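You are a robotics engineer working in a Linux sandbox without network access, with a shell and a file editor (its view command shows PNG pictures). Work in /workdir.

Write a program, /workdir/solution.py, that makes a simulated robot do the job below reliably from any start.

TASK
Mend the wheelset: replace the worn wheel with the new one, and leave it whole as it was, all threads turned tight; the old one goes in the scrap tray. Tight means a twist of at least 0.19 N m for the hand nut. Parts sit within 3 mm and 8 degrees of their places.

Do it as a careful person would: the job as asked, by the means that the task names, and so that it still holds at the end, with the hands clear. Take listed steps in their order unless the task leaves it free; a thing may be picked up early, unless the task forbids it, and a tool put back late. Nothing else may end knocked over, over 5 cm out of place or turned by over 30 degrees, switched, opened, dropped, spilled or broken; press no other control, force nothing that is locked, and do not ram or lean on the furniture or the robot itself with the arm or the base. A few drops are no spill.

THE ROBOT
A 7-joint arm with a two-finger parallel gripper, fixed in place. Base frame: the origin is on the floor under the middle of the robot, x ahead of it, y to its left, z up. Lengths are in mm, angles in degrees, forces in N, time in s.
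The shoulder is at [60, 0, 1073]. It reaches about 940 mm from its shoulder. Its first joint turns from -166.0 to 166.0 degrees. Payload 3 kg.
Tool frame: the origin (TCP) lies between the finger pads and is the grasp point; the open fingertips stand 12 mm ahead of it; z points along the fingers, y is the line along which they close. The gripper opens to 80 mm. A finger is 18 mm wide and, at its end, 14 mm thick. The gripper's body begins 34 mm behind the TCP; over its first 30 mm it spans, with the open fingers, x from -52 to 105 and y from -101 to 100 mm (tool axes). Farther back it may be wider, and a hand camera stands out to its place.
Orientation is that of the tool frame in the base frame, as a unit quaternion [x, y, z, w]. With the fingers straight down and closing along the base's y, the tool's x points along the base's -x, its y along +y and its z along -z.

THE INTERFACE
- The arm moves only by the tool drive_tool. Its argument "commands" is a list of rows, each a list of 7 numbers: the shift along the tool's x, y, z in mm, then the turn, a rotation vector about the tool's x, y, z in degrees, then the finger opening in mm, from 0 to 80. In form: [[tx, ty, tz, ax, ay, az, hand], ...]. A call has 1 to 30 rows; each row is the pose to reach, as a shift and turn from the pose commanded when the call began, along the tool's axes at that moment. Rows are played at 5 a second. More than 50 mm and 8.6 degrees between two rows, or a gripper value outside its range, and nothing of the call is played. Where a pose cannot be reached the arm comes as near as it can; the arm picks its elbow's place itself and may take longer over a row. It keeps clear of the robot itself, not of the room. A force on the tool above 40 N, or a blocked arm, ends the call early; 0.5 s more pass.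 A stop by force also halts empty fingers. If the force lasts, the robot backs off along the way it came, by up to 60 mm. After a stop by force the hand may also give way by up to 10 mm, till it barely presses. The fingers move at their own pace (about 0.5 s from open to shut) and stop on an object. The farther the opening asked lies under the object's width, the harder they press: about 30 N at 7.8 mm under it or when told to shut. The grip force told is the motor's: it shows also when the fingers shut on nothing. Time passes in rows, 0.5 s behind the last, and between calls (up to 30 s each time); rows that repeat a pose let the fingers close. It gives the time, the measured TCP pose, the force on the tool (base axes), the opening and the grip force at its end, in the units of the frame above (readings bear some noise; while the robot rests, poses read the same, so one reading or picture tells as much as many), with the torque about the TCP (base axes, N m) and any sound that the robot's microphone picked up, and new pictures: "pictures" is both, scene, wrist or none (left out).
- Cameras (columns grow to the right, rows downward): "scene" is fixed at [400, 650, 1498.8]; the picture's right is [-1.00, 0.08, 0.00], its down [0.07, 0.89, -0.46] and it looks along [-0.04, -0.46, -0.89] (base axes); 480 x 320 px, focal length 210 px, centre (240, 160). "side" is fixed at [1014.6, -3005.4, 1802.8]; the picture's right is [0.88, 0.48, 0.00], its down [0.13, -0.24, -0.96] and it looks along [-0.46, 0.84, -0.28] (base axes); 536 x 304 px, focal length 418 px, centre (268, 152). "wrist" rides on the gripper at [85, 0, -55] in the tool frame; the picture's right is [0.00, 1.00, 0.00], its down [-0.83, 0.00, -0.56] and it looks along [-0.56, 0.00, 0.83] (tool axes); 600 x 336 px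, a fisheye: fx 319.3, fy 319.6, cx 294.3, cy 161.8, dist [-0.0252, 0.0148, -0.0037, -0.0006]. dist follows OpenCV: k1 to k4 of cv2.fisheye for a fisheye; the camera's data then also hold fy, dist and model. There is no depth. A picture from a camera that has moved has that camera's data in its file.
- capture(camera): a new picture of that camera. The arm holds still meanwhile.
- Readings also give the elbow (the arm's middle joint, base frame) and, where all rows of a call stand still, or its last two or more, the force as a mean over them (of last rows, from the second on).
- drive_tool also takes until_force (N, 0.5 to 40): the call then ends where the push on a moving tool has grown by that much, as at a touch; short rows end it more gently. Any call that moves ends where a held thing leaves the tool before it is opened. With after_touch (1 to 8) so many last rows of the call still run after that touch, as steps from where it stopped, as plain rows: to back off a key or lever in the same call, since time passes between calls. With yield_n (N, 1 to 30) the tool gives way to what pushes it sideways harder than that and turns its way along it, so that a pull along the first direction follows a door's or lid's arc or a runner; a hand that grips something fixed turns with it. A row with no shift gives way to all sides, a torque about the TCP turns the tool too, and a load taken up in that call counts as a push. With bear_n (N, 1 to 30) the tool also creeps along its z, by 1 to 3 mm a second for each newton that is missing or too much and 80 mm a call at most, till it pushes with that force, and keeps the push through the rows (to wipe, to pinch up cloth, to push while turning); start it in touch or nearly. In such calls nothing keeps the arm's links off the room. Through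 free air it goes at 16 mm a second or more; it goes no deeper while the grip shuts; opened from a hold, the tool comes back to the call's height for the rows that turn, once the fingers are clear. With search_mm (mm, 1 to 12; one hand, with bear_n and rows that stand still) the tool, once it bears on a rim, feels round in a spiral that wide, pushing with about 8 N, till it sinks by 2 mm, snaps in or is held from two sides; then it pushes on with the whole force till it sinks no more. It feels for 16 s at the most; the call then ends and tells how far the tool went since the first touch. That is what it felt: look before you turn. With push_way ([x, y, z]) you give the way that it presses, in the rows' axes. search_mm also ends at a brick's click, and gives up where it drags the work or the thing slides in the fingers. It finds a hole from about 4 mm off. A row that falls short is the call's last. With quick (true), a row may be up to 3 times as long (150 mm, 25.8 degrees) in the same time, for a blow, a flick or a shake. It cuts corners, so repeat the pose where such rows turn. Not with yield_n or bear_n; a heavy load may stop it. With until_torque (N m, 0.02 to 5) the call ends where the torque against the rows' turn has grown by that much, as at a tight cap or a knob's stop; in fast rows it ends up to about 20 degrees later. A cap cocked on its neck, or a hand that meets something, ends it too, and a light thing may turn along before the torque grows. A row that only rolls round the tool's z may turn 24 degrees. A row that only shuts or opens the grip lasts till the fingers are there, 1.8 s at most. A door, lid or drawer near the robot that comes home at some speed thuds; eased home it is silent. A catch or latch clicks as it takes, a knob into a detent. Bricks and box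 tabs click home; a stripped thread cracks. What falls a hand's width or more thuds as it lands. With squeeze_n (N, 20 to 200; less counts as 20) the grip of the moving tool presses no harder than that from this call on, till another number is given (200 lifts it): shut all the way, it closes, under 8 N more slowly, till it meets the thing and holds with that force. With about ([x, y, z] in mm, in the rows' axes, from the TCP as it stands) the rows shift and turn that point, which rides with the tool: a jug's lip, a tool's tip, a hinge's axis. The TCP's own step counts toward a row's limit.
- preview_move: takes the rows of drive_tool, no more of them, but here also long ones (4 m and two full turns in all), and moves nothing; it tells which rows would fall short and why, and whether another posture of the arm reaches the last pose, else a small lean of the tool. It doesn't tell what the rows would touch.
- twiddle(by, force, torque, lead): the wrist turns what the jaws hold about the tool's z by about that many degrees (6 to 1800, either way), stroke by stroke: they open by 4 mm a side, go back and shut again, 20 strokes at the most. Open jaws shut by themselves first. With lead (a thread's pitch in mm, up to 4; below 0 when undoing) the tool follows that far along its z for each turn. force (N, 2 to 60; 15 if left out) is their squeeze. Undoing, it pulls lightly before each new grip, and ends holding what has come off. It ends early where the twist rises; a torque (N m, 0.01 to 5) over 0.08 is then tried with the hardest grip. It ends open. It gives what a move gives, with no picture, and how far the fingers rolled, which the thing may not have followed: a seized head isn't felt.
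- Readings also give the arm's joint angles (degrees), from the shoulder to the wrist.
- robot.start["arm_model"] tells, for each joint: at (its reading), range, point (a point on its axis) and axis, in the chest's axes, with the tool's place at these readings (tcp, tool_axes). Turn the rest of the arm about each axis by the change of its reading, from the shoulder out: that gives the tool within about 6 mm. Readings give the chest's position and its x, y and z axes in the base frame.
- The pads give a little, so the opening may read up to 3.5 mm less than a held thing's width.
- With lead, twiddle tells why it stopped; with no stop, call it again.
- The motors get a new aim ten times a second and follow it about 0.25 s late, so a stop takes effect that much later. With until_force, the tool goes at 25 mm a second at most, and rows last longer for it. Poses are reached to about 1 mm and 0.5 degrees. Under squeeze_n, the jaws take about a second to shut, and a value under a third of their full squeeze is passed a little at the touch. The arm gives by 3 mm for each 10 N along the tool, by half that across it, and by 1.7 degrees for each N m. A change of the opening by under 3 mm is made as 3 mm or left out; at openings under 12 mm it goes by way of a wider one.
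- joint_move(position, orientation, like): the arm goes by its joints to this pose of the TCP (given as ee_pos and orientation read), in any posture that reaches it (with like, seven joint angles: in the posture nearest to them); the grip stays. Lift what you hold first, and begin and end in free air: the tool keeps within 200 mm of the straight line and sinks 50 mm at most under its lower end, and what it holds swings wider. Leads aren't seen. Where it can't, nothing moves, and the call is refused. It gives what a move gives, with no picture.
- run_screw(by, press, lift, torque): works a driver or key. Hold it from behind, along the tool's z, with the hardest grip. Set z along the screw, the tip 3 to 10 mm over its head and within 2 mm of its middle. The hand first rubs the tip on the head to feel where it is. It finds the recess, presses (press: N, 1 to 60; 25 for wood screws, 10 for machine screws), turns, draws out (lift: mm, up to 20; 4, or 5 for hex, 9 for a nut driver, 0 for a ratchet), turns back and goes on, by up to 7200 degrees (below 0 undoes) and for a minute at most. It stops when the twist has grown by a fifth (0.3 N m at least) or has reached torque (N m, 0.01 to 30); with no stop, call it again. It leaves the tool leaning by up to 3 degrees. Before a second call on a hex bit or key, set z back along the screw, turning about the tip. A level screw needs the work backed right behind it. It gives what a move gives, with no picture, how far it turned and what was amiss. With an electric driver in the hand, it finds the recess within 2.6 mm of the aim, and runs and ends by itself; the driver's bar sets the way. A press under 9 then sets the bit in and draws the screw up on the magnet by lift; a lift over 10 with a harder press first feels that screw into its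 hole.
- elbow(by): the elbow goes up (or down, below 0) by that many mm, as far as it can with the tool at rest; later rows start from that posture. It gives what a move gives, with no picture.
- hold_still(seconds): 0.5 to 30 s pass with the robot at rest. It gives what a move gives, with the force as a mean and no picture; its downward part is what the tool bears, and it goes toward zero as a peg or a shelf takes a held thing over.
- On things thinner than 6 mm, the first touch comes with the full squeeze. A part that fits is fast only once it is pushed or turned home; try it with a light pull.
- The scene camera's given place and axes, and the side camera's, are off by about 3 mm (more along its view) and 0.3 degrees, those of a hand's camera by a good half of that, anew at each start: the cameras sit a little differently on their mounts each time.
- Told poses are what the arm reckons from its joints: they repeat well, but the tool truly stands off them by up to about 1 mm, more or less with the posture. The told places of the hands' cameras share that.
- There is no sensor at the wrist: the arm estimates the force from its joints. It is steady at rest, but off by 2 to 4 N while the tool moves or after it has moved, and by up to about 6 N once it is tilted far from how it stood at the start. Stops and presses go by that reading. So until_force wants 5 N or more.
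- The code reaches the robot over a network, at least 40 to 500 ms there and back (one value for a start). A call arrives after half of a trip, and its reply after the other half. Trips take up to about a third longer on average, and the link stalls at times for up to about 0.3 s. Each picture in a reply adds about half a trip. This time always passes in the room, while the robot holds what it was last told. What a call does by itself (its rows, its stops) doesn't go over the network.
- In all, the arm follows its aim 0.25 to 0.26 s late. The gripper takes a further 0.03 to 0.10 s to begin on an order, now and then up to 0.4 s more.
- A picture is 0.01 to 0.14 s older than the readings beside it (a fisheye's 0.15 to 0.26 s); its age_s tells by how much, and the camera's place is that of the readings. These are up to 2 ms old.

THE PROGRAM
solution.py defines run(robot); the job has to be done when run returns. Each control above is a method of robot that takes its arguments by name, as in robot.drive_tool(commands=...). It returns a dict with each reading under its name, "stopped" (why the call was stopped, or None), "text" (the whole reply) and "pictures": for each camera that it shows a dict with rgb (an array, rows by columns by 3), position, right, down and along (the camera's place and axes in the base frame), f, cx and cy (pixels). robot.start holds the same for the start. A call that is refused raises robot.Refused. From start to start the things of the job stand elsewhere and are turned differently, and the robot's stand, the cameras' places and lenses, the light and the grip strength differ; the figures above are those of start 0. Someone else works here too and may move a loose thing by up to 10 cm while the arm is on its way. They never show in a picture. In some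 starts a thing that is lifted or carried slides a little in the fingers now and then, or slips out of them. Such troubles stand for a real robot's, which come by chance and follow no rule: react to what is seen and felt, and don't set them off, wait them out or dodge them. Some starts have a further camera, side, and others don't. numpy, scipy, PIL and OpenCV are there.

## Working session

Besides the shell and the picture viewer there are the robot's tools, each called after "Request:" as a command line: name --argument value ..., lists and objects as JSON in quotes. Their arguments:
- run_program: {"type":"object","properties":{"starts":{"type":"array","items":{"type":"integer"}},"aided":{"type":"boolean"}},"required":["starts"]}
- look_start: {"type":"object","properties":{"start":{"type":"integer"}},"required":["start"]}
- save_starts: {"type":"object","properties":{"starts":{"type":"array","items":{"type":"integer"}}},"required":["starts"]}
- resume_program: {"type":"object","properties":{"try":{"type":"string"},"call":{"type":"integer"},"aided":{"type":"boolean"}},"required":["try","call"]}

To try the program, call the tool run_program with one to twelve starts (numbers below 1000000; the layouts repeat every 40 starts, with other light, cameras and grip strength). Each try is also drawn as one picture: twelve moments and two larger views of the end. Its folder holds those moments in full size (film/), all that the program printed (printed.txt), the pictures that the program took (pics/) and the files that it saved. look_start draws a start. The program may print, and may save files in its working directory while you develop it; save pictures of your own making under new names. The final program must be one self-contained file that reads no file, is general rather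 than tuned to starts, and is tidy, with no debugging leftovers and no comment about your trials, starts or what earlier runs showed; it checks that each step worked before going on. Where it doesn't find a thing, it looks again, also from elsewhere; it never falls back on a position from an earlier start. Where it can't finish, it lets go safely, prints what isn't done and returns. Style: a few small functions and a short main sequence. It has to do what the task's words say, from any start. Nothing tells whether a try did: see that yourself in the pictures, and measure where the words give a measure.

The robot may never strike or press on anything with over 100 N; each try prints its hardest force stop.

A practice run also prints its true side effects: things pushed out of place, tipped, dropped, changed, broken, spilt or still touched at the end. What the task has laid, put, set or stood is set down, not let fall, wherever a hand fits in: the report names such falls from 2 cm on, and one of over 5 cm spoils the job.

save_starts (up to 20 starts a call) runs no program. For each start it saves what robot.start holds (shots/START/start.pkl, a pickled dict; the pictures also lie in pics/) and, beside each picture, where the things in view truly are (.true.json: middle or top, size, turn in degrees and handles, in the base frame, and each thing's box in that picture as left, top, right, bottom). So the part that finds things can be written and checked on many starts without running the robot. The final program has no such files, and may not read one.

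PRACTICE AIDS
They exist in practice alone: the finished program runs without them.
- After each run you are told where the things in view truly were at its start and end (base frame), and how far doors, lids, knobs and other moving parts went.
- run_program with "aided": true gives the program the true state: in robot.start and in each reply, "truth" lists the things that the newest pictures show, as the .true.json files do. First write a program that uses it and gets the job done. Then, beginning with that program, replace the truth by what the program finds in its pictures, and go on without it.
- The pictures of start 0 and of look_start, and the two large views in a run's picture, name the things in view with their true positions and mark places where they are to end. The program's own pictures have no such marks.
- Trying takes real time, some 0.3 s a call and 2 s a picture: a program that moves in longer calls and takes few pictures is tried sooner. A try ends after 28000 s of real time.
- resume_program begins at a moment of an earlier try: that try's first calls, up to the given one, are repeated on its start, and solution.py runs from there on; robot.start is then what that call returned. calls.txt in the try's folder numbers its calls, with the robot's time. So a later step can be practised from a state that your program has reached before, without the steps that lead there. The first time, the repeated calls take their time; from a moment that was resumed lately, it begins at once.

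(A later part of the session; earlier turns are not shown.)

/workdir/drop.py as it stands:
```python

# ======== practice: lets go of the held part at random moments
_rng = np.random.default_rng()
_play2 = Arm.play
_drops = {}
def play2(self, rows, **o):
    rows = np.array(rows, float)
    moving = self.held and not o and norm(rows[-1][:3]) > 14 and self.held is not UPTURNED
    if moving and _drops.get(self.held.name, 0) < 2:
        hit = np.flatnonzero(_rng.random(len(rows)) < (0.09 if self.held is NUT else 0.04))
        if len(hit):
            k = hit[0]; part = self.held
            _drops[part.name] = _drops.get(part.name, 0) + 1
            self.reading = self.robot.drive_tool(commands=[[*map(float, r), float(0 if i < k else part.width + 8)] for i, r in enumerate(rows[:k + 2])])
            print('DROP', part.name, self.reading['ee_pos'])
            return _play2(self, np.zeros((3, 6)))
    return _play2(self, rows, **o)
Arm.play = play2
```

```bash
cd /workdir && ls && wc -l main.py debug.py drop.py && cat main.py
```

```text
calib.py
debug.py
dev.py
drop.py
ev.py
fake.py
fp.py
holds.py
lib0.py
main.py
main_v1.py
main_v2.py
main_v3.py
mont.py
ov.py
pics
runs
rv.py
shots
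solution.py
start0
t1.py
t2.py
t3.py
v
 1059 main.py
   62 debug.py
   18 drop.py
 1139 total
"""Mends the wheel set: nut, flange and worn wheel come off, new wheel, flange and nut go on.

Lengths are in mm and angles in degrees. Poses are 4 x 4 matrices in the base frame. A part's
origin is the middle of its underside, and a wheel's x axis points at its keyway.
"""
from copy import copy
from dataclasses import dataclass, replace

import cv2
import numpy as np
from numpy.linalg import inv, norm
from scipy.optimize import least_squares
from scipy.spatial.transform import Rotation

# ---------------------------------------------------------------- the robot and the parts

SHOULDER = np.array([60.0, 0.0, 1073.0])
WRIST_REACH, WRIST_BACK, WRIST_ASIDE = 712, 207, 88
SWING = (-110, 200)  # headings of the hand that the last joint allows, from straight outward
FINGERTIP = 12
HAND_BOXES = np.array([[[-52, -102, -105], [52, 102, -34]],
                       [[0, -30, -110], [108, 30, -32]],
                       [[-55, -55, -260], [90, 55, -105]]])

BENCH_GUESS = 740  # only aims the first look; the height is then felt
TRAVEL = 195  # height of the TCP over the bench at which a held part clears the spindle
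OUTLOOK = 265  # and the one from which the bench is looked over
STUD_TOP = 145
PITCH, THREAD, STROKE = 1.75, 11, 270
STROKE_START = 180  # swing at which a tightening stroke begins
SNUG, TIGHT = 0.35, 0.42  # N m; these leave room for the error of the torque reading
TRAY_SIDE, TRAY_RIM, TRAY_FLOOR = 130, 19, 4


@dataclass(frozen=True)
class Colour:
    contrast: tuple = None  # RGB weights that are higher inside an edge; None takes any edge
    hue: tuple = None
    saturation: tuple = (0, 1)


RED = Colour((1, -1, 0), (-14, 11), (0.38, 1))
BROWN = Colour((1, 0, -1), (8, 35), (0.3, 1))
YELLOW = Colour((0.5, 0.5, -1), (34, 66), (0.42, 1))
BLUE = Colour((-1, 0, 1), (195, 250), (0.25, 1))
STEEL = Colour(saturation=(0, 0.27))
ANY = Colour()


@dataclass(frozen=True)
class Part:
    name: str
    solids: tuple  # cylinders: radius, bottom, top
    edges: tuple  # circles: radius, height, colour inside; the first two are seen from above
    face: tuple  # a ring on top: radius, height, colour
    width: float  # between the fingers
    grip: float  # height of the fingertips
    seat: float  # height over the bench when it is on the spindle
    keyed: bool = False


def wheel(name, colour, bore, seat, keyed):
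    return Part(name, ((50, 0, 15.8), (22.7, 15.8, 27.3)),
                ((44.8, 15.8, colour), (10.75, 27.3, bore)), (37, 15.8, colour),
                45.5, 16.5, seat, keyed)


NUT = Part("hand nut", ((21.5, 8.7, 23.6),), ((21.8, 23.6, RED), (6.3, 24, ANY), (21.8, 8.7, RED)),
           (14, 24, RED), 43, 5, 126)
UPTURNED = Part("upturned nut", ((21.5, 0, 15), (15.7, 15, 23.6)),
                ((21.8, 15.3, RED), (16, 24, STEEL), (6.3, 24, ANY), (21.8, 0.4, RED)),
                (11, 24, STEEL), 43, 1.5, 126)
FLANGE = Part("clamp flange", ((26.6, 0, 11.3),),
              ((26.5, 11.6, STEEL), (11.5, 12, STEEL), (26.9, 0.5, STEEL)), (19, 12, STEEL),
              53.5, 0.8, 113.3)
WORN = wheel("worn wheel", BROWN, Colour((-1, 0, 0.7)), 85.8, False)
NEW = wheel("new wheel", YELLOW, ANY, 85.8, True)
LOWER = wheel("polishing wheel", BLUE, ANY, 57.8, True)


class Setback(Exception):
    """A step did not work out."""


class Missing(Setback):
    """A part was not seen from anywhere."""


# ---------------------------------------------------------------- geometry

def frame(origin=(0, 0, 0), turn=(0, 0, 0)):
    pose = np.eye(4)
    pose[:3, :3] = Rotation.from_rotvec(turn, degrees=True).as_matrix()
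    pose[:3, 3] = origin
    return pose


def apply(pose, points):
    return np.asarray(points) @ pose[:3, :3].T + pose[:3, 3]


def raised(pose, by):
    return frame((0, 0, by)) @ pose


def at_height(pose, z):
    return raised(pose, z - pose[2, 3])


def turn_of(pose):
    return Rotation.from_matrix(pose[:3, :3]).as_rotvec(degrees=True)


def tilt_of(pose):
    return np.degrees(np.arccos(min(abs(pose[2, 2]), 1)))


def bearing(vector):
    return np.degrees(np.arctan2(vector[1], vector[0]))


def spokes(angles):
    angles = np.radians(angles)
    return np.stack([np.cos(angles), np.sin(angles), 0 * angles], -1)


def circle(count):
    return spokes(np.arange(count) * 360 / count)


def grid(centre, half, cell):
    steps = np.arange(-half, half + cell / 2, cell)
    x, y = np.meshgrid(steps, steps)
    return np.stack([x, y, 0 * x], -1) + centre


def hand_pose(point, swing=0, lean=0):
    """Fingers down at a point, swung from the outward heading and leant about the jaws' line."""
    return frame(point, (0, 0, bearing(point - SHOULDER) + swing)) @ frame(turn=(0, 180 - lean, 0))


def swing_of(tool):
    return (bearing(tool[:3, 1]) - 90 - bearing(tool[:3, 3] - SHOULDER) + 135) % 360 - 135


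def wrist_of(tool):
    back, axis = apply(tool, (0, 0, -WRIST_BACK)), tool[:3, 2]
    inward = SHOULDER - back - axis * ((SHOULDER - back) @ axis)
    return back + WRIST_ASIDE * inward / norm(inward)


def clearance(tool, points):
    """Least distance from the hand's body, camera and wrist to the points."""
    local = apply(inv(tool), points)[:, None]
    outside = np.maximum(HAND_BOXES[:, 0] - local, local - HAND_BOXES[:, 1]).clip(0)
    return min(norm(outside, axis=-1).min(), norm(points - wrist_of(tool), axis=1).min() - 75)


def hidden(points, eye, solids):
    """Which points are hidden from the eye by upright cylinders around the origin."""
    ray = eye - points
    nearest = -(points * ray)[..., :2].sum(-1) / ((ray ** 2)[..., :2].sum(-1) + 1e-9)
    result = np.zeros(points.shape[:-1], bool)
    for radius, bottom, top in solids:
        enter, leave = ((z - points[..., 2]) / ray[..., 2] for z in (bottom, top))
        along = np.clip(nearest, np.maximum(enter, 0.005), leave)[..., None]
        result |= (leave > 0.005) & (norm((points + along * ray)[..., :2], axis=-1) < radius)
    return result


# ---------------------------------------------------------------- seeing

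def camera_pose(picture):
    pose = frame(picture["position"])
    pose[:3, :3] = np.transpose([picture[axis] for axis in ("right", "down", "along")])
    return pose


class View:
    """A picture with its camera; the hand's camera also knows what the hand hides."""

    def __init__(self, picture, arm=None):
        self.picture, self.arm = picture, copy(arm)
        self.rgb = cv2.GaussianBlur(np.float32(picture["rgb"]), (0, 0), 0.8)
        camera = arm.tool @ arm.camera if arm else camera_pose(picture)
        self.eye, self.axes = camera[:3, 3], camera[:3, :3]

    def project(self, points):
        camera, local = self.picture, (points - self.eye) @ self.axes
        if "dist" in camera:
            aside = norm(local[..., :2], axis=-1) + 1e-9
            angle = np.arctan2(aside, local[..., 2])
            scale = angle * np.polyval([*camera["dist"][::-1], 1], angle ** 2) / aside
        else:
            scale = 1 / np.maximum(local[..., 2], 1)
        focal = camera["f"], camera.get("fy", camera["f"])
        return local[..., :2] * scale[..., None] * focal + (camera["cx"], camera["cy"])

    def shows(self, points):
        arm, pixels = self.arm, self.project(points)
        shown = ((pixels > 3) & (pixels < np.array(self.rgb.shape[1::-1]) - 4)).all(-1)
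        if arm:
            eye, local = arm.camera[:3, 3], apply(inv(arm.tool), points)
            passing = eye + (local - eye) * eye[0] / np.maximum(eye[0] - local[..., :1], 1e-3)
            beside = abs(passing[..., 1]) - arm.reading["gripper_width"] / 2
            shown &= (passing[..., 2] > 22) | (beside < -3) | (beside > 55)
        return shown

    def shows_bench(self, points):
        arm, shown = self.arm, self.shows(points)
        if arm and arm.held:
            to_part = inv(arm.tool @ arm.hold)
            shown &= ~hidden(apply(to_part, points), apply(to_part, self.eye),
                             np.add(arm.held.solids, (3, -3, 3)))
        return shown

    def sample(self, pixels):
        return cv2.remap(self.rgb, np.float32(pixels), None, cv2.INTER_CUBIC).clip(0, 255)

    def colours(self, points):
        return self.sample(self.project(points))


def painted(rgb, colour):
    hue, saturation, value = cv2.split(cv2.cvtColor(rgb / 255, cv2.COLOR_RGB2HSV))
    first, last = colour.hue or (0, 360)
    return (((hue - first) % 360 <= last - first) & (value > 0.1)
            & (colour.saturation[0] <= saturation) & (saturation <= colour.saturation[1]))


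def mean_around(field, offsets, cell, weights=1):
    """For each cell of a grid, the weighted mean of the field at the offsets from it."""
    cells = np.rint(offsets[:, :2] / cell).astype(int)
    half = abs(cells).max()
    kernel = np.zeros((2 * half + 1,) * 2, np.float32)
    np.add.at(kernel, (cells[:, 1] + half, cells[:, 0] + half), weights / len(cells))
    return cv2.filter2D(np.float32(field), -1, kernel, borderType=cv2.BORDER_CONSTANT)


def paint_votes(view, places, cell, radius, height, colour):
    """For each place, the share of a ring around it that has the colour."""
    ring = np.vstack([circle(60) * radius * share for share in (0.85, 1, 1.15)])
    return mean_around(painted(view.colours(places + (0, 0, height)), colour), ring, cell)


def edge_votes(view, places, cell, outline, normals, colour):
    """For each place, how well the picture's edges follow an outline around it."""
    rgb = view.colours(places)
    level = np.float32(30 * painted(rgb, colour)) if colour.hue else rgb.max(-1)
    down, right = np.gradient(cv2.GaussianBlur(level, (0, 0), 0.8))
    slope, normals = -(right + 1j * down), normals[:, 0] + 1j * normals[:, 1]
    slope *= view.shows_bench(places) / np.hypot(abs(slope), 2)
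    if not colour.hue:
        slope, normals = slope ** 2, normals ** 2
    return (mean_around(slope.real, outline, cell, normals.real)
            + mean_around(slope.imag, outline, cell, normals.imag))


def peaks(votes, places, least, count=3):
    votes, found = votes.copy(), []
    while len(found) < count and votes.max() > least:
        found.append(places.reshape(-1, 3)[votes.argmax()])
        votes[norm(places - found[-1], axis=-1) < 60] = least
    return found


def spot_spindles(views):
    """Likely feet of the spindle: a red nut over a brown wheel over a blue plate."""
    places = grid((SHOULDER[0], 0, BENCH_GUESS), 900, 3)
    votes = 0
    for view in views:
        nut, worn = (paint_votes(view, places + (0, 0, part.seat), 3, *part.face)
                     for part in (NUT, WORN))
        votes = votes + nut * worn * (0.2 + paint_votes(view, places, 3, 60, 8, BLUE))
    return peaks(votes * (norm((places - SHOULDER)[..., :2], axis=-1) < 850), places, 0.02)


def spot_part(view, part, centre, within):
    """Likely places of a part that lies level with the centre."""
    places, cell = grid(centre, within + 55, 1.5), 1.5
    votes = sum(edge_votes(view, places + (0, 0, height), cell, radius * circle(90), circle(90),
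                           colour) for radius, height, colour in part.edges[:2]) / 2
    votes *= paint_votes(view, places, cell, *part.face)
    return peaks(votes * (norm(places - centre, axis=-1) < within), places, 0.25)


def spot_tray(view, centre, within):
    """The middle of the tray's underside, found by its rim, or None."""
    places, cell = grid(centre, within + 95, 2.5), 2.5
    normals = np.repeat(circle(4), 24, axis=0)
    along = np.tile(np.linspace(-0.42, 0.42, 24), 4)[:, None] * np.cross((0, 0, 1), normals)
    outline = TRAY_SIDE * (normals / 2 + along)
    turns = [frame(turn=(0, 0, angle)) for angle in range(0, 90, 3)]
    votes = np.max([edge_votes(view, places + (0, 0, TRAY_RIM), cell, apply(turn, outline),
                               apply(turn, normals), YELLOW) for turn in turns], axis=0)
    return next(iter(peaks(votes, places, 0.3 if view.arm.held else 0.5)), None)


def find_edges(view, points, normals, colours, window):
    """The strongest edge within a window across each outline point: pixel, direction, found."""
    pixels = view.project(points[0])
    across = (view.project(points[1]) - pixels)[:, ::-1] * (1, -1)
    across *= np.sign(((view.project(points[0] + normals) - pixels) * across).sum(1))[:, None]
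    across /= norm(across, axis=1)[:, None] + 1e-9
    steps = np.arange(-window, window + 0.1, 0.25)
    profile = view.sample(pixels[:, None] + steps[:, None] * across[:, None])
    slope = 4 * np.gradient(cv2.blur(profile, (5, 1), borderType=cv2.BORDER_REPLICATE), axis=1)
    strength = np.array([-row @ colour.contrast if colour.contrast else norm(row, axis=1) / 1.7
                         for row, colour in zip(slope, colours)])
    best = steps[strength.argmax(1)]
    found = (strength.max(1) > 2) & (abs(best) < window - 0.8)
    return pixels + best[:, None] * across, across, found


def fit_edges(view, part, guess, slack, solids):
    """Fits the part's circles to the picture: pose, and the share of them that was seen."""
    normals = np.tile(circle(72), (len(part.edges), 1))
    radii, heights, colours = (np.repeat(column, 72) for column in zip(*part.edges))
    points = normals * radii[:, None] + np.outer(heights, (0, 0, 1))
    seen = view.shows(apply(guess, points)) & ~hidden(points, apply(inv(guess), view.eye), solids)
    circles = np.flatnonzero(seen) // 72
    if min(sum(circles == 0), sum(circles == 1)) < 12:
        return guess, 0
    points, normals, colours = points[seen], normals[seen], colours[seen]
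    pairs = np.array([points, points + 0.1 * np.cross((0, 0, 1), normals)])
    scale = view.picture["f"] / norm(view.eye - guess[:3, 3])
    pivot = frame((0, 0, part.grip + 5))

    def pose(change):
        return guess @ pivot @ frame(change[:3], (*change[3:], 0)) @ inv(pivot)

    def misses(change):
        return ((view.project(apply(pose(change), points)) - pixels) * across).sum(1)

    def errors(change):
        return np.append(0.3 * np.arcsinh(2 * misses(change)[found]), change / slack)

    change = np.zeros(5)
    for window in (4.5, 3, 1.8, 1):
        pixels, across, found = find_edges(view, apply(pose(change), pairs),
                                           normals @ guess[:3, :3].T, colours,
                                           max(window * scale, 2) + 1)
        change = least_squares(errors, change, max_nfev=15).x
    met = found & (abs(misses(change)) < max(0.55 * scale, 0.8))
    return pose(change), np.sqrt(met[circles == 0].mean() * met[circles == 1].mean())


def with_keyway(view, part, pose, solids):
    """The wheel's pose turned so that x points at the dark notch in its hub, or None."""
    angles = np.arange(360)
    rings = np.array([radius * spokes(angles) + (0, 0, 27.3) for radius in (11.8, 12.2, 12.6)])
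< truncated lines 382-697 >
...DER - bench.foot) + 135) % 360 - 135
            key = key_from(np.clip(facing, *SWING))
            if key is not None and spokes(key) @ spokes(rough) > 0.9:
                bench.key = key
                return
    raise Setback("the spindle's key was not found")


def see(bench, view, part, near, within):
    """The part's pose, on the spindle or lying near a point, or None."""
    if norm((near - bench.foot)[:2]) < within + 15:
        guesses = [raised(bench.seat(part), up) for up in range(0, int(STUD_TOP - part.seat), 5)]
        pose = measure(view, replace(part, keyed=False), guesses, (1, 1, 4, 0.7, 0.7), mounted=True)
        if pose is not None:
            return pose
    guesses = [frame(spot) for spot in spot_part(view, part, near, within)]
    level = measure(view, part, guesses, (5, 5, 1.5, 0.5, 0.5))
    if level is None:
        tilted = [guess @ frame((0, 0, 5), turn) for guess in guesses for turn in 12 * circle(6)]
        return measure(view, part, guesses + tilted, (5, 5, 8, 8, 8))
    return level


def locate(bench, part):
    """The part's pose, or None. Two viewpoints must agree, so that no picture passes for it."""
    if bench.last_seen[part] is None:  # it was lost from the hand
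        bench.last_seen[part] = bench.arm.tool[:3, 3]
    near = np.append(bench.last_seen[part][:2], bench.foot[2])
    for count, view in enumerate(bench.outlooks(near)):
        first = see(bench, view, part, near, 240 if count < 4 else 340)
        if first is not None:
            bench.travel(hand_pose(first[:3, 3], swing_of(bench.arm.tool)))
            second = see(bench, bench.arm.look(), part, first[:3, 3], 15)
            if second is not None and norm((second - first)[:2, 3]) < 5:
                return second
    return None


def check_hold(arm):
    """Measures how the held part lies in the fingers now, and gives the view."""
    view, tool = arm.look(), arm.tool
    axis = arm.hold[:3, 2]
    hold = frame(arm.hold[:3, 3] * (1, 0, 1), (0, np.degrees(np.arctan2(axis[0], axis[2])), 0))
    slides = [(0, 0, 0), (0, 0, 4), (4, 0, 0), (-4, 0, 0), (4, 0, 4), (-4, 0, 4), (0, 0, 8)]
    guesses = [tool @ frame(slide) @ hold for slide in slides]
    pose = measure(view, arm.held, guesses, (3, 0.3, 3, 0.2, 3))
    if pose is not None:
        arm.hold = inv(tool) @ pose
    return view


# ---------------------------------------------------------------- taking and putting down

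def grip_pose(part, pose, swing, lean):
    """The tool pose that holds the part with the very ends of the fingers."""
    lowest = 9 * abs(np.sin(np.radians(lean))) + 3 * np.cos(np.radians(lean))
    point = apply(pose, (0, 0, part.grip + lowest))
    return hand_pose(point, swing, lean) @ frame((0, 0, 3 - FINGERTIP))


def fits_as_held(bench, part, hold):
    """Whether a part held like this can be brought onto the spindle."""
    tool = bench.seat(part) @ inv(hold)
    return tilt_of(tool) < 11 and (not part.keyed or SWING[0] <= swing_of(tool) <= SWING[1])


def plan_grip(bench, part, pose, leans):
    def extra(tool):
        beside = part.width / 2 + np.array([12, 18, 24])
        repeats = sum(norm((tool - old)[:3, 3]) < 15 and abs(tool[:3, 1] @ old[:3, 1]) > 0.94
                      for old in bench.balked)
        return (20 * (not fits_as_held(bench, part, inv(tool) @ pose)) + 15 * repeats
                + 150 * abs(tool[:3, 1] @ pose[:3, 2])
                + 60 * bench.clutter(tool, (-10, 0, 10), (*beside, *-beside), FINGERTIP))

    if bench.on_spindle(pose):
        proud = pose[2, 3] - bench.seat(part)[2, 3]
        return grip_pose(part, raised(bench.seat(part), proud if proud > 5 else 0), 0, 0)
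    return bench.easiest([grip_pose(part, pose, swing, lean) for lean in leans
                          for swing in range(SWING[0] + 5, SWING[1], 5)], extra)


def approach(bench, part, leans):
    """Brings the open hand over the part, until it is seen to lie still: its pose and the grip."""
    for _ in range(6):
        pose = locate(bench, part)
        if pose is None:
            raise Missing(f"the {part.name} was not found")
        bench.note(part, pose[:3, 3], there=True)
        grip = plan_grip(bench, part, pose, leans)
        bench.descend(raised(grip, 35))
        before, now = (see(bench, bench.arm.look(), part, pose[:3, 3], 15) for _ in range(2))
        if before is not None and now is not None and norm((now - before)[:3, 3]) < 1:
            return now, grip if bench.on_spindle(now) else frame((now - pose)[:3, 3]) @ grip
    raise Setback(f"the {part.name} does not stay where it was seen")


def take(bench, part, leans=range(-33, 34, 3)):
    """Picks the part up from the bench, or takes it off the spindle."""
    arm = bench.arm
    arm.fingers(80)
    pose, grip = approach(bench, part, leans)
    arm.opening = part.width + 18
    arm.move(raised(grip, 28), 50)
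    arm.move(raised(grip, 4), 25, until_force=7)
    now = see(bench, arm.look(), part, pose[:3, 3], 10)
    if now is None or norm((now - pose)[:3, 3]) > 3 or arm.tool[2, 3] > grip[2, 3] + 7:
        bench.balked.append(grip)
        raise Setback(f"the fingers did not get around the {part.name}")
    arm.move(grip, 10, until_force=6)
    arm.fingers(0)
    if abs(arm.reading["gripper_width"] - part.width) > 4:
        raise Setback(f"the fingers missed the {part.name}")
    arm.held, arm.hold = part, inv(arm.tool) @ now
    if bench.on_spindle(pose):
        draw_off(bench)
    else:
        arm.rise(15)
    bench.note(part, now[:3, 3], there=False)


def draw_off(bench):
    arm = bench.arm
    if arm.held is NUT:
        unscrew(bench)
    for _ in range(4):
        if not arm.rise(bench.foot[2] + STUD_TOP + 5 - (arm.tool @ arm.hold)[2, 3], until_force=15):
            return
        wiggle(arm, -2, 1, 3)
    raise Setback(f"the {arm.held.name} sticks on the spindle")


def plan_put(bench, place, tilts=(0,)):
    """The tool pose that stands the held part at a place, tilted only if reach demands it."""
    sideways = spokes(bearing(place - SHOULDER) - 90)
    radius = bench.arm.held.solids[0][0]
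    return bench.easiest([raised(frame(place, sideways * tilt), radius * np.sin(np.radians(tilt)))
                          @ frame(turn=(0, 0, yaw)) @ inv(bench.arm.hold)
                          for tilt in tilts for yaw in range(0, 360, 5)],
                         lambda tool: 3 * tilt_of(tool @ bench.arm.hold))


def set_down(bench, place):
    """Lowers the held part onto the place, and lets go if it is felt to stand there."""
    arm, part = bench.arm, bench.arm.held
    pose = arm.tool @ arm.hold
    dip = part.solids[0][0] * np.sin(np.radians(tilt_of(pose)))
    goal = frame(place - pose[:3, 3] + (0, 0, dip)) @ arm.tool
    arm.move(at_height(goal, arm.tool[2, 3]), 50)
    if not arm.move(raised(goal, 8), 25, until_force=7):
        arm.move(raised(goal, -9), 10, until_force=7)
    stands = -dip - 5 < arm.tool[2, 3] - goal[2, 3] < 6
    if stands:
        arm.fingers(part.width + 18)
        bench.note(part, place, there=True)
    arm.rise(30, 60)
    return stands


def park(bench):
    """Puts the held part on a free place of the bench."""
    part = bench.arm.held
    for _ in range(3):
        place = find_room(bench, part)
        bench.descend(raised(plan_put(bench, place), 35))
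        check_hold(bench.arm)
        if set_down(bench, place):
            return
        bench.mark(place, part, taken=True)
    raise Setback(f"the {part.name} did not come to stand on the bench")


def turn_over(bench):
    """Rights the upturned nut: stands it on its edge, past the tipping point, and lets go."""
    bench.last_seen[UPTURNED] = bench.last_seen[NUT]
    take(bench, UPTURNED)
    park(bench)
    place = bench.last_seen[UPTURNED]
    take(bench, UPTURNED, leans=[-42])
    tools = [hand_pose(place + (0, 0, 33), swing, 30) for swing in range(*SWING, 5)]
    bench.descend(raised(bench.easiest(tools), 35))
    if not set_down(bench, place):
        raise Setback("the upturned nut did not come to stand on its edge")
    bench.last_seen[NUT] = place


def fetch(bench, part):
    """Sees to it that the part is in the fingers, right side up."""
    try:
        if bench.arm.held is not part:
            take(bench, part)
    except Missing:
        if part is not NUT:
            raise
        turn_over(bench)
        take(bench, part)


def lay_in_tray(bench):
    """Lays the held wheel in the tray, following the tray if it has been moved."""
    for _ in range(3):
        floor = bench.tray + (0, 0, TRAY_FLOOR)
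        bench.descend(raised(plan_put(bench, floor, range(0, 21, 2)), 35))
        tray = spot_tray(check_hold(bench.arm), bench.tray, 110)
        if tray is not None and norm(tray - bench.tray) > 12:
            bench.tray = tray
        elif set_down(bench, floor):
            return
    raise Setback("the worn wheel did not come to lie in the tray")


# ---------------------------------------------------------------- on and off the spindle

def wiggle(arm, press, radius, twist):
    """Leans on the arm's springiness along the spindle while circling and twisting to and fro."""
    shares = np.linspace(0, 1, 28)
    shifts = radius * np.sqrt(shares)[:, None] * spokes(shares * 1080) - (0, 0, press)
    turns = np.outer(twist * np.sin(shares * 2 * np.pi), (0, 0, 1))
    axes = arm.tool[:3, :3]
    arm.play([*np.hstack([shifts @ axes, turns @ axes]), (*(shifts[0] @ axes), 0, 0, 0)])


def slide_on(bench, swing, short=0):
    """Slides the held part down the spindle, to its seat or so much short of it."""
    arm, part = bench.arm, bench.arm.held

    def goal():
        seat = raised(bench.seat(part), short)
        if not part.keyed:
            seat = seat @ frame(turn=(0, 0, swing - swing_of(seat @ inv(arm.hold))))
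        return seat @ inv(arm.hold)

    entry = STUD_TOP - part.seat - short
    for _ in range(3):
        if not fits_as_held(bench, part, arm.hold):
            raise Setback(f"the {part.name} needs another grip")
        bench.travel(frame((goal() - arm.tool)[:3, 3]) @ arm.tool)
        arm.move(raised(goal(), entry + 12), 50)
        check_hold(arm)
        arm.move(raised(goal(), entry + 3), 25)
        arm.settle(raised(goal(), entry + 3))
        for radius in (1.5, 2, 3, None):
            arm.move(raised(goal(), -5), 12, until_force=9)
            if arm.tool[2, 3] < goal()[2, 3] + 2.5:
                return
            if radius:
                wiggle(arm, 2.5, radius, 4 * radius * part.keyed)
        draw_off(bench)
    raise Setback(f"the {part.name} does not go onto the spindle")


def check_seated(bench, part):
    bench.arm.fingers(80)
    bench.arm.rise(35, 60)
    bench.note(part, bench.foot, there=True)
    pose = see(bench, bench.arm.look(), part, bench.foot, 10)
    if pose is None or norm((pose - bench.seat(part))[:3, 3]) > 2.5 or tilt_of(pose) > 4:
        raise Setback(f"the {part.name} is not seated")


def comes_up(arm):
    """Pulls lightly on the nut and tells whether it followed."""
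    before = arm.tool[2, 3]
    arm.rise(5.5)
    followed = arm.tool[2, 3] - before > 2
    if not followed:
        arm.rise(-5.5)
    return followed


def regrip_nut(bench, swing, squeeze):
    arm = bench.arm
    goal = hand_pose(np.append(bench.foot[:2], arm.tool[2, 3]), swing)
    arm.fingers(NUT.width + 14)
    arm.roll(swing_of(arm.tool) - swing)
    arm.move(goal)
    arm.fingers(0, squeeze)


def unscrew(bench):
    """Undoes the gripped nut stroke by stroke until it lifts."""
    arm = bench.arm
    for _ in range(16):
        if comes_up(arm):
            arm.held = NUT
            return
        regrip_nut(bench, STROKE_START - STROKE, 200)
        arm.roll(-STROKE, -PITCH * STROKE / 360)
    raise Setback("the hand nut does not come off")


def screw_stroke(arm):
    """Turns the gripped nut down by a stroke, and tells whether it met resistance."""
    arm.rise(-1.2)
    return arm.roll(STROKE, PITCH * STROKE / 360, 12, until_torque=SNUG)


def tighten(arm):
    """Twists on in small steps, and tells whether the nut stands the twist that is wanted."""
    arm.fingers(NUT.width + 14)
    idle = max(arm.reading["wrist_torque"][2], 0)
    arm.fingers(0)
    for _ in range(22):
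        arm.roll(0.8)
        if arm.reading["wrist_torque"][2] - idle > TIGHT:
            return True
    return False


def screw_on(bench):
    """Starts the held nut on its thread and turns it tight; a light grip limits the twist."""
    arm = bench.arm
    slide_on(bench, STROKE_START, THREAD)
    seated = arm.tool[2, 3] - THREAD
    screw_stroke(arm)
    if comes_up(arm):
        raise Setback("the hand nut did not take its thread")
    for _ in range(16):
        regrip_nut(bench, STROKE_START, 22)
        if screw_stroke(arm) and arm.tool[2, 3] < seated + 6 and tighten(arm):
            return
    raise Setback("the hand nut does not turn tight")


# ---------------------------------------------------------------- the job

def let_go(bench):
    """Frees the hand without letting anything fall, and lifts it clear."""
    arm = bench.arm
    for _ in range(3):
        try:
            if arm.held and bench.on_spindle(arm.tool):
                draw_off(bench)
            if arm.held:
                park(bench)
            arm.fingers(arm.reading["gripper_width"] + 15)
            return bench.travel(arm.tool)
        except Setback as setback:
            print("while letting go:", setback)


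def take_off(bench, part):
    fetch(bench, part)
    park(bench)


def scrap(bench, part):
    if not bench.arm.held:
        find_tray(bench)
    fetch(bench, part)
    lay_in_tray(bench)
    view = find_tray(bench)
    if not spot_part(view, part, bench.tray + (0, 0, TRAY_FLOOR), 18):
        raise Setback(f"the {part.name} is not seen in the tray")


def put_on(bench, part):
    if part.keyed and bench.key is None:
        find_key(bench)
    fetch(bench, part)
    if part is NUT:
        screw_on(bench)
    else:
        slide_on(bench, np.clip(swing_of(bench.arm.tool), -90, 180))
    check_seated(bench, part)


def persist(bench, step, part):
    """Does a step, beginning anew after a setback."""
    for _ in range(7):
        try:
            return step(bench, part)
        except Setback as setback:
            print("trying again:", setback)
            let_go(bench)
    raise Setback(f"gave up on the {part.name}")


def run(robot):
    arm, bench = Arm(robot), None
    steps = [(take_off, NUT), (take_off, FLANGE), (scrap, WORN),
             (put_on, NEW), (put_on, FLANGE), (put_on, NUT)]
    try:
        bench = Bench(arm, find_spindle(arm))
        while steps:
            persist(bench, *steps[0])
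            steps.pop(0)
        print("the wheel set is mended")
    except (Setback, robot.Refused) as reason:
        left = [f"{step.__name__.replace('_', ' ')} the {part.name}" for step, part in steps]
        print(f"stopped: {reason}; not done:", ", ".join(left))
    if bench:
        let_go(bench)
```

```bash
cd /workdir && sed -n 325,700p main.py
```

```text
    pairs = np.array([points, points + 0.1 * np.cross((0, 0, 1), normals)])
    scale = view.picture["f"] / norm(view.eye - guess[:3, 3])
    pivot = frame((0, 0, part.grip + 5))

    def pose(change):
        return guess @ pivot @ frame(change[:3], (*change[3:], 0)) @ inv(pivot)

    def misses(change):
        return ((view.project(apply(pose(change), points)) - pixels) * across).sum(1)

    def errors(change):
        return np.append(0.3 * np.arcsinh(2 * misses(change)[found]), change / slack)

    change = np.zeros(5)
    for window in (4.5, 3, 1.8, 1):
        pixels, across, found = find_edges(view, apply(pose(change), pairs),
                                           normals @ guess[:3, :3].T, colours,
                                           max(window * scale, 2) + 1)
        change = least_squares(errors, change, max_nfev=15).x
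    met = found & (abs(misses(change)) < max(0.55 * scale, 0.8))
    return pose(change), np.sqrt(met[circles == 0].mean() * met[circles == 1].mean())


def with_keyway(view, part, pose, solids):
    """The wheel's pose turned so that x points at the dark notch in its hub, or None."""
    angles = np.arange(360)
    rings = np.array([radius * spokes(angles) + (0, 0, 27.3) for radius in (11.8, 12.2, 12.6)])
    seen = ~hidden(rings[0], apply(inv(pose), view.eye), solids)
    rgb = view.colours(apply(pose, rings)).mean(0)
    level = rgb.max(-1) + rgb @ part.face[2].contrast
    dark = np.where(seen, 1 - level / (np.median(level[seen]) + 1), 0).clip(0)
    near = np.arange(-24, 25)
    windows = dark[(angles[:, None] + near) % 360]
    contrast = windows[:, abs(near) < 12].mean(1) - windows[:, abs(near) > 19].mean(1)
    if contrast.max() < 0.12:
        return None
    notch = windows[contrast.argmax()]
    weights = (notch / notch.max()).clip(0.3, 0.7) - 0.3
    return pose @ frame(turn=(0, 0, contrast.argmax() + near @ weights / weights.sum()))


def measure(view, part, guesses, slack, mounted=False):
    """The part's pose from the guess that fits best, or None. Slack is what a guess is off by."""
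    solids = part.solids + ((10.5, 0, STUD_TOP - part.seat),) * mounted
    best, best_share = None, 0.5
    for guess in guesses:
        pose, share = fit_edges(view, part, guess, np.array(slack), solids)
        radius, height, colour = part.face
        face = view.colours(apply(pose, [radius * circle(36) + (0, 0, height)]))
        if share > best_share and painted(face, colour).mean() > 0.3:
            best, best_share = pose, share
        if best_share > 0.8:
            break
    return with_keyway(view, part, best, solids) if part.keyed and best is not None else best


# ---------------------------------------------------------------- moving

class Arm:
    """Moves the tool to poses, and notices when it is stopped or loses what it holds."""

    def __init__(self, robot):
        self.robot, self.reading = robot, robot.start
        self.opening = 80
        self.camera = inv(self.tool) @ camera_pose(robot.start["pictures"]["wrist"])
        self.held = None  # the part in the fingers
        self.hold = None  # its pose in the tool frame

    @property
    def tool(self):
        turn = Rotation.from_quat(self.reading["orientation"]).as_rotvec(degrees=True)
        return frame(self.reading["ee_pos"], turn)

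    def play(self, rows, **options):
        """Plays rows of shift and turn; tells whether a limit that was asked for ended them."""
        commands = [[*map(float, row), float(self.opening)] for row in rows]
        self.reading = self.robot.drive_tool(commands=commands, **options)
        if self.held and self.reading["gripper_width"] < self.held.width - 8:
            part, self.held = self.held, None
            raise Setback(f"the {part.name} slipped out of the fingers")
        stopped = self.reading["stopped"]
        if stopped and not {"until_force", "until_torque"} & set(options):
            raise Setback(stopped)
        return bool(stopped)

    def rest(self, rows=2, **options):
        self.play(np.zeros((rows, 6)), **options)

    def fingers(self, opening, squeeze=200):
        self.opening, self.held = min(opening, 80), None
        self.rest(1, squeeze_n=squeeze)

    def move(self, goal, speed=150, **options):
        """Goes straight to a pose, swinging the way that the last joint allows."""
        while True:
            start = self.tool
            shift = goal[:3, 3] - start[:3, 3]
            around = bearing(goal[:3, 3] - SHOULDER) - bearing(start[:3, 3] - SHOULDER)
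            swing = swing_of(goal) - swing_of(start) + (around + 180) % 360 - 180
            tip = turn_of(inv(start) @ goal @ frame(turn=(0, 0, swing)))
            count = 1 + int(max(5 * norm(shift) / speed, (abs(swing) + norm(tip)) / 8.2))
            shares = np.arange(1, count + 1)[:30] / count
            rows = [(*(shift @ start[:3, :3] * share),
                     *turn_of(frame(turn=tip * share) @ frame(turn=(0, 0, -swing * share))))
                    for share in shares]
            stopped = self.play(rows, **options)
            if stopped or count <= 30:
                return stopped

    def settle(self, goal, within=0.35):
        """Corrects what the arm falls short of a nearby pose."""
        for _ in range(4):
            self.rest(1)
            if norm((goal - self.tool)[:2, 3]) < within:
                break
            self.move(goal, 30)

    def rise(self, by, speed=25, **options):
        return self.move(raised(self.tool, by), speed, **options)

    def roll(self, by, advance=0, step=22, **options):
        """Turns about the tool's z: above 0 is clockwise, seen from above."""
        shares = np.linspace(0, 1, 2 + int(abs(by) / step))[1:]
        return self.play(np.outer(shares, (0, 0, advance, 0, 0, by)), **options)

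    def look(self):
        self.rest(pictures="wrist")
        return View(self.reading["pictures"]["wrist"], self)


# ---------------------------------------------------------------- the work place

class Bench:
    """What is known of the work place, and how to get about in it."""

    CELL = 2.5

    def __init__(self, arm, foot):
        self.arm = arm
        self.foot = foot  # where the spindle's axis meets the bench
        self.mounted = {LOWER, WORN, FLANGE, NUT}
        self.last_seen = dict.fromkeys((NUT, FLANGE, WORN, NEW), foot)
        self.balked = []  # grips that the fingers did not get down to
        self.key = None  # bearing of the spindle's key
        self.tray = foot
        self.places = grid(foot, 400, self.CELL)
        self.bare = np.zeros(self.places.shape[:2], bool)
        self.taken = self.bare.copy()

    def seat(self, part):
        return frame(self.foot + (0, 0, part.seat), (0, 0, self.key or 0))

    def on_spindle(self, pose):
        return norm(pose[:2, 3] - self.foot[:2]) < 12

    def solids(self):
        stack = [(radius, part.seat + bottom, part.seat + top)
                 for part in self.mounted for radius, bottom, top in part.solids]
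        return [(10, 0, STUD_TOP), (50, 30, LOWER.seat), *stack]

    def travel(self, goal, height=TRAVEL):
        """Goes up, then across to over the goal."""
        arm, z = self.arm, self.foot[2] + height
        if arm.tool[2, 3] < self.foot[2] + TRAVEL - 5:
            arm.move(at_height(arm.tool, self.foot[2] + TRAVEL), 100)
        goal = at_height(goal, z)
        while norm(wrist_of(goal) - SHOULDER) > WRIST_REACH:
            goal[:3, 3] -= 3 * spokes(bearing(goal[:3, 3] - SHOULDER))
        arm.move(goal)

    def descend(self, goal):
        """Travels to over the goal and comes down to it, the last stretch by feel."""
        self.travel(goal)
        if self.arm.tool[2, 3] > goal[2, 3] + 45:
            self.arm.move(raised(goal, 25), 100)
        if self.arm.move(goal, 25, until_force=10) or norm((goal - self.arm.tool)[:3, 3]) > 5:
            raise Setback("the hand did not get down to its place")

    def survey(self, point, swing=0):
        """Looks at a point from above, and notes where the bench is bare."""
        self.travel(hand_pose(point, swing) @ frame((0 if self.arm.held else 70, 0, 0)), OUTLOOK)
        view = self.arm.look()
        seen = (view.shows_bench(self.places)
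                & (norm((self.places - view.eye)[..., :2], axis=-1) < 400)
                & ~hidden(self.places - self.foot, view.eye - self.foot, self.solids()))
        rgb = view.colours(self.places)
        level, grey = rgb.mean(-1), painted(rgb, STEEL)
        if (seen & grey).any():
            usual = np.percentile(level[seen & grey], 75)
            rough = cv2.morphologyEx(level, cv2.MORPH_GRADIENT, np.ones((3, 3))) > 0.1 * usual
            bare = grey & ~rough & (level > 0.55 * usual)
            self.bare[seen], self.taken[seen] = bare[seen], ~bare[seen]
        return view

    def outlooks(self, point):
        """Views of a point, then of more and more of the bench."""
        for swing in (0, 90, 180, -90):
            yield self.survey(point, swing)
        for offset in 170 * circle(6):
            yield self.survey(self.foot + offset)

    def free_place(self, part):
        """A roomy bare place within easy reach, far enough from the spindle for the hand."""
        bare = cv2.medianBlur(np.uint8(self.bare), 3)
        room = cv2.distanceTransform(np.pad(bare, 1), cv2.DIST_L2, 5)[1:-1, 1:-1] * self.CELL
        room -= part.solids[0][0]
        away = norm(self.places - self.foot, axis=-1)
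        reach = norm((self.places - SHOULDER)[..., :2], axis=-1)
        worth = np.minimum(room, 45) - 0.1 * abs(away - 160) - 0.02 * reach
        worth[(room < 10) | (away < 125) | (reach > 770) | (reach < 420)] = -np.inf
        return None if np.isinf(worth.max()) else self.places.reshape(-1, 3)[worth.argmax()]

    def note(self, part, point, there):
        """Notes that a part has come to lie at a point, or has been taken from it."""
        self.last_seen[part] = point if there else None
        if self.on_spindle(frame(point)):
            self.mounted = self.mounted | {part} if there else self.mounted - {part}
        else:
            self.mounted = self.mounted - {part}
            self.mark(point, part, taken=there)

    def mark(self, point, part, taken):
        covered = norm((self.places - point)[..., :2], axis=-1) < part.solids[0][0] + 5
        self.bare[covered], self.taken[covered] = not taken, taken

    def clutter(self, tool, xs, ys, z):
        """The share of a patch of the hand that is over something other than bare bench."""
        points = apply(tool, [(x, y, z) for x in xs for y in ys])
        cells = np.rint((points - self.places[0, 0]) / self.CELL).astype(int)
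        cells = cells.clip(0, len(self.taken) - 1)
        return self.taken[cells[:, 1], cells[:, 0]].mean()

    def easiest(self, tools, extra=lambda tool: 0):
        """Of several tool poses, the one that is in reach, most upright and most in the clear."""
        stack = np.vstack([self.foot + radius * circle(24) + (0, 0, z)
                           for radius, bottom, top in self.solids()
                           for z in np.linspace(bottom, top, 2 + int((top - bottom) / 20))])
        corners = np.array([(x, y, box[1, 2]) for box in HAND_BOXES
                            for x in box[:, 0] for y in box[:, 1]])

        def cost(tool):
            swing = swing_of(tool)
            if norm(wrist_of(tool) - SHOULDER) > WRIST_REACH or not SWING[0] <= swing <= SWING[1]:
                return np.inf
            close = max(25 - clearance(tool, stack), 0)
            low = max(self.foot[2] + 30 - apply(tool, corners)[:, 2].min(), 0)
            if close > 22 or low > 26:
                return np.inf
            crowding = (self.clutter(tool, (-45, 0, 45), range(-110, 111, 20), -34)
                        + self.clutter(tool, (80, 95, 110), (-25, 0, 25), -34))
            return (close + 3 * low + (8 + 10 * low) * crowding + 2 * tilt_of(tool)
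                    + 0.03 * abs(swing - present) + extra(tool))

        present = swing_of(self.arm.tool)
        costs = [cost(tool) for tool in tools]
        if np.isinf(min(costs)):
            raise Setback("the hand has no room or reach there")
        return tools[np.argmin(costs)]


# ---------------------------------------------------------------- finding things

def sight_nut(arm):
    """The pose of the nut on its spindle, as first seen from above."""
    views = [View(picture) for name, picture in arm.robot.start["pictures"].items()
             if name != "side"]
    for direction in (None, 0, 45, 90, -45, -90):
        if direction is not None:
            arm.move(hand_pose(SHOULDER + 480 * spokes(direction) + (0, 0, 80)))
            views = [arm.look(), View(arm.robot.capture(camera="scene")["pictures"]["scene"])]
        for foot in spot_spindles(views):
            arm.move(hand_pose(foot - 60 * spokes(bearing(foot - SHOULDER)) + (0, 0, 320)))
            view = arm.look()
            guesses = map(frame, spot_part(view, NUT, foot + (0, 0, NUT.seat), 60))
            nut = measure(view, NUT, guesses, (10, 10, 10, 0.1, 0.1))
            if nut is not None and any(norm((seen - nut[:3, 3])[:2]) < 25
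                                       for seen in spot_spindles([view])):
                return nut
    raise Setback("the wheel set was not found")


def find_spindle(arm):
    """Finds the spindle's foot, and the error of the hand camera's mount along with it."""
    def nut_from(tool, nut):
        arm.move(tool, 80)
        view = arm.look()
        guesses = map(frame, [nut, *spot_part(view, NUT, nut, 20)])
        pose = measure(view, NUT, guesses, (10, 10, 10, 0.1, 0.1))
        if pose is None:
            raise Setback("the hand nut was not made out from close by")
        return pose[:3, 3]

    nut, top = sight_nut(arm)[:3, 3], NUT.face[1] + FINGERTIP
    for gap in (50, 8):
        nut = nut_from(hand_pose(nut + (0, 0, top + gap)), nut)
    arm.fingers(0)
    if not arm.move(hand_pose(nut + (0, 0, top - 10)), 8, until_force=6):
        raise Setback("the hand nut was not felt where it was seen")
    felt = arm.tool[2, 3] - top
    arm.rise(8)
    arm.fingers(80)
    sightings, mounts = [], []
    for swing in (165, 75, -15, -105):
        grip = hand_pose(np.append(nut[:2], felt + NUT.grip + FINGERTIP + 3), swing)
        sightings.append(nut_from(grip, nut))
        mounts.append(np.hstack([np.eye(2), -arm.tool[:2, :2]]))
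    sightings = np.array(sightings)
    solution = np.linalg.lstsq(np.vstack(mounts), sightings[:, :2].ravel(), rcond=None)[0]
    arm.camera[:3, 3] += np.append(solution[2:], sightings[:, 2].mean() - felt)
    return np.append(solution[:2], felt - NUT.seat)


def find_room(bench, part):
    """A free place to put a part down; looks about if none is known."""
    views = bench.outlooks(bench.foot)
    while (place := bench.free_place(part)) is None:
        if next(views, None) is None:
            raise Setback(f"there is no free place for the {part.name}")
    return place


def find_tray(bench):
    """Finds the scrap tray, and gives the view that shows it."""
    for view in bench.outlooks(bench.tray):
        tray = spot_tray(view, bench.foot, 300)
        if tray is not None:
            bench.tray = tray
            return view
    raise Setback("the scrap tray was not found")


def find_key(bench):
    """Finds the key on the bare spindle, and measures its bearing from straight in front."""
    def key_from(swing):
        bench.arm.move(hand_pose(bench.foot + (0, 0, STUD_TOP + 25), swing))
        pose = measure(bench.arm.look(), LOWER, [bench.seat(LOWER)], (5, 5, 1.5, 0.5, 0.5), True)
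        return None if pose is None else bearing(pose[:3, 0])

    bench.travel(hand_pose(bench.foot))
    for swing in (0, 90, 180, -90):
        rough = key_from(swing)
        if rough is not None:
            facing = (rough - bearing(SHOULDER - bench.foot) + 135) % 360 - 135
            key = key_from(np.clip(facing, *SWING))
            if key is not None and spokes(key) @ spokes(rough) > 0.9:
                bench.key = key
                return
    raise Setback("the spindle's key was not found")


def see(bench, view, part, near, within):
    """The part's pose, on the spindle or lying near a point, or None."""
    if norm((near - bench.foot)[:2]) < within + 15:
        guesses = [raised(bench.seat(part), up) for up in range(0, int(STUD_TOP - part.seat), 5)]
        pose = measure(view, replace(part, keyed=False), guesses, (1, 1, 4, 0.7, 0.7), mounted=True)
        if pose is not None:
            return pose
    guesses = [frame(spot) for spot in spot_part(view, part, near, within)]
    level = measure(view, part, guesses, (5, 5, 1.5, 0.5, 0.5))
    if level is None:
        tilted = [guess @ frame((0, 0, 5), turn) for guess in guesses for turn in 12 * circle(6)]
        return measure(view, part, guesses + tilted, (5, 5, 8, 8, 8))
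    return level


def locate(bench, part):
    """The part's pose, or None. Two viewpoints must agree, so that no picture passes for it."""
    if bench.last_seen[part] is None:  # it was lost from the hand
        bench.last_seen[part] = bench.arm.tool[:3, 3]
    near = np.append(bench.last_seen[part][:2], bench.foot[2])
    for count, view in enumerate(bench.outlooks(near)):
        first = see(bench, view, part, near, 240 if count < 4 else 340)
        if first is not None:
            bench.travel(hand_pose(first[:3, 3], swing_of(bench.arm.tool)))
            second = see(bench, bench.arm.look(), part, first[:3, 3], 15)
            if second is not None and norm((second - first)[:2, 3]) < 5:
```

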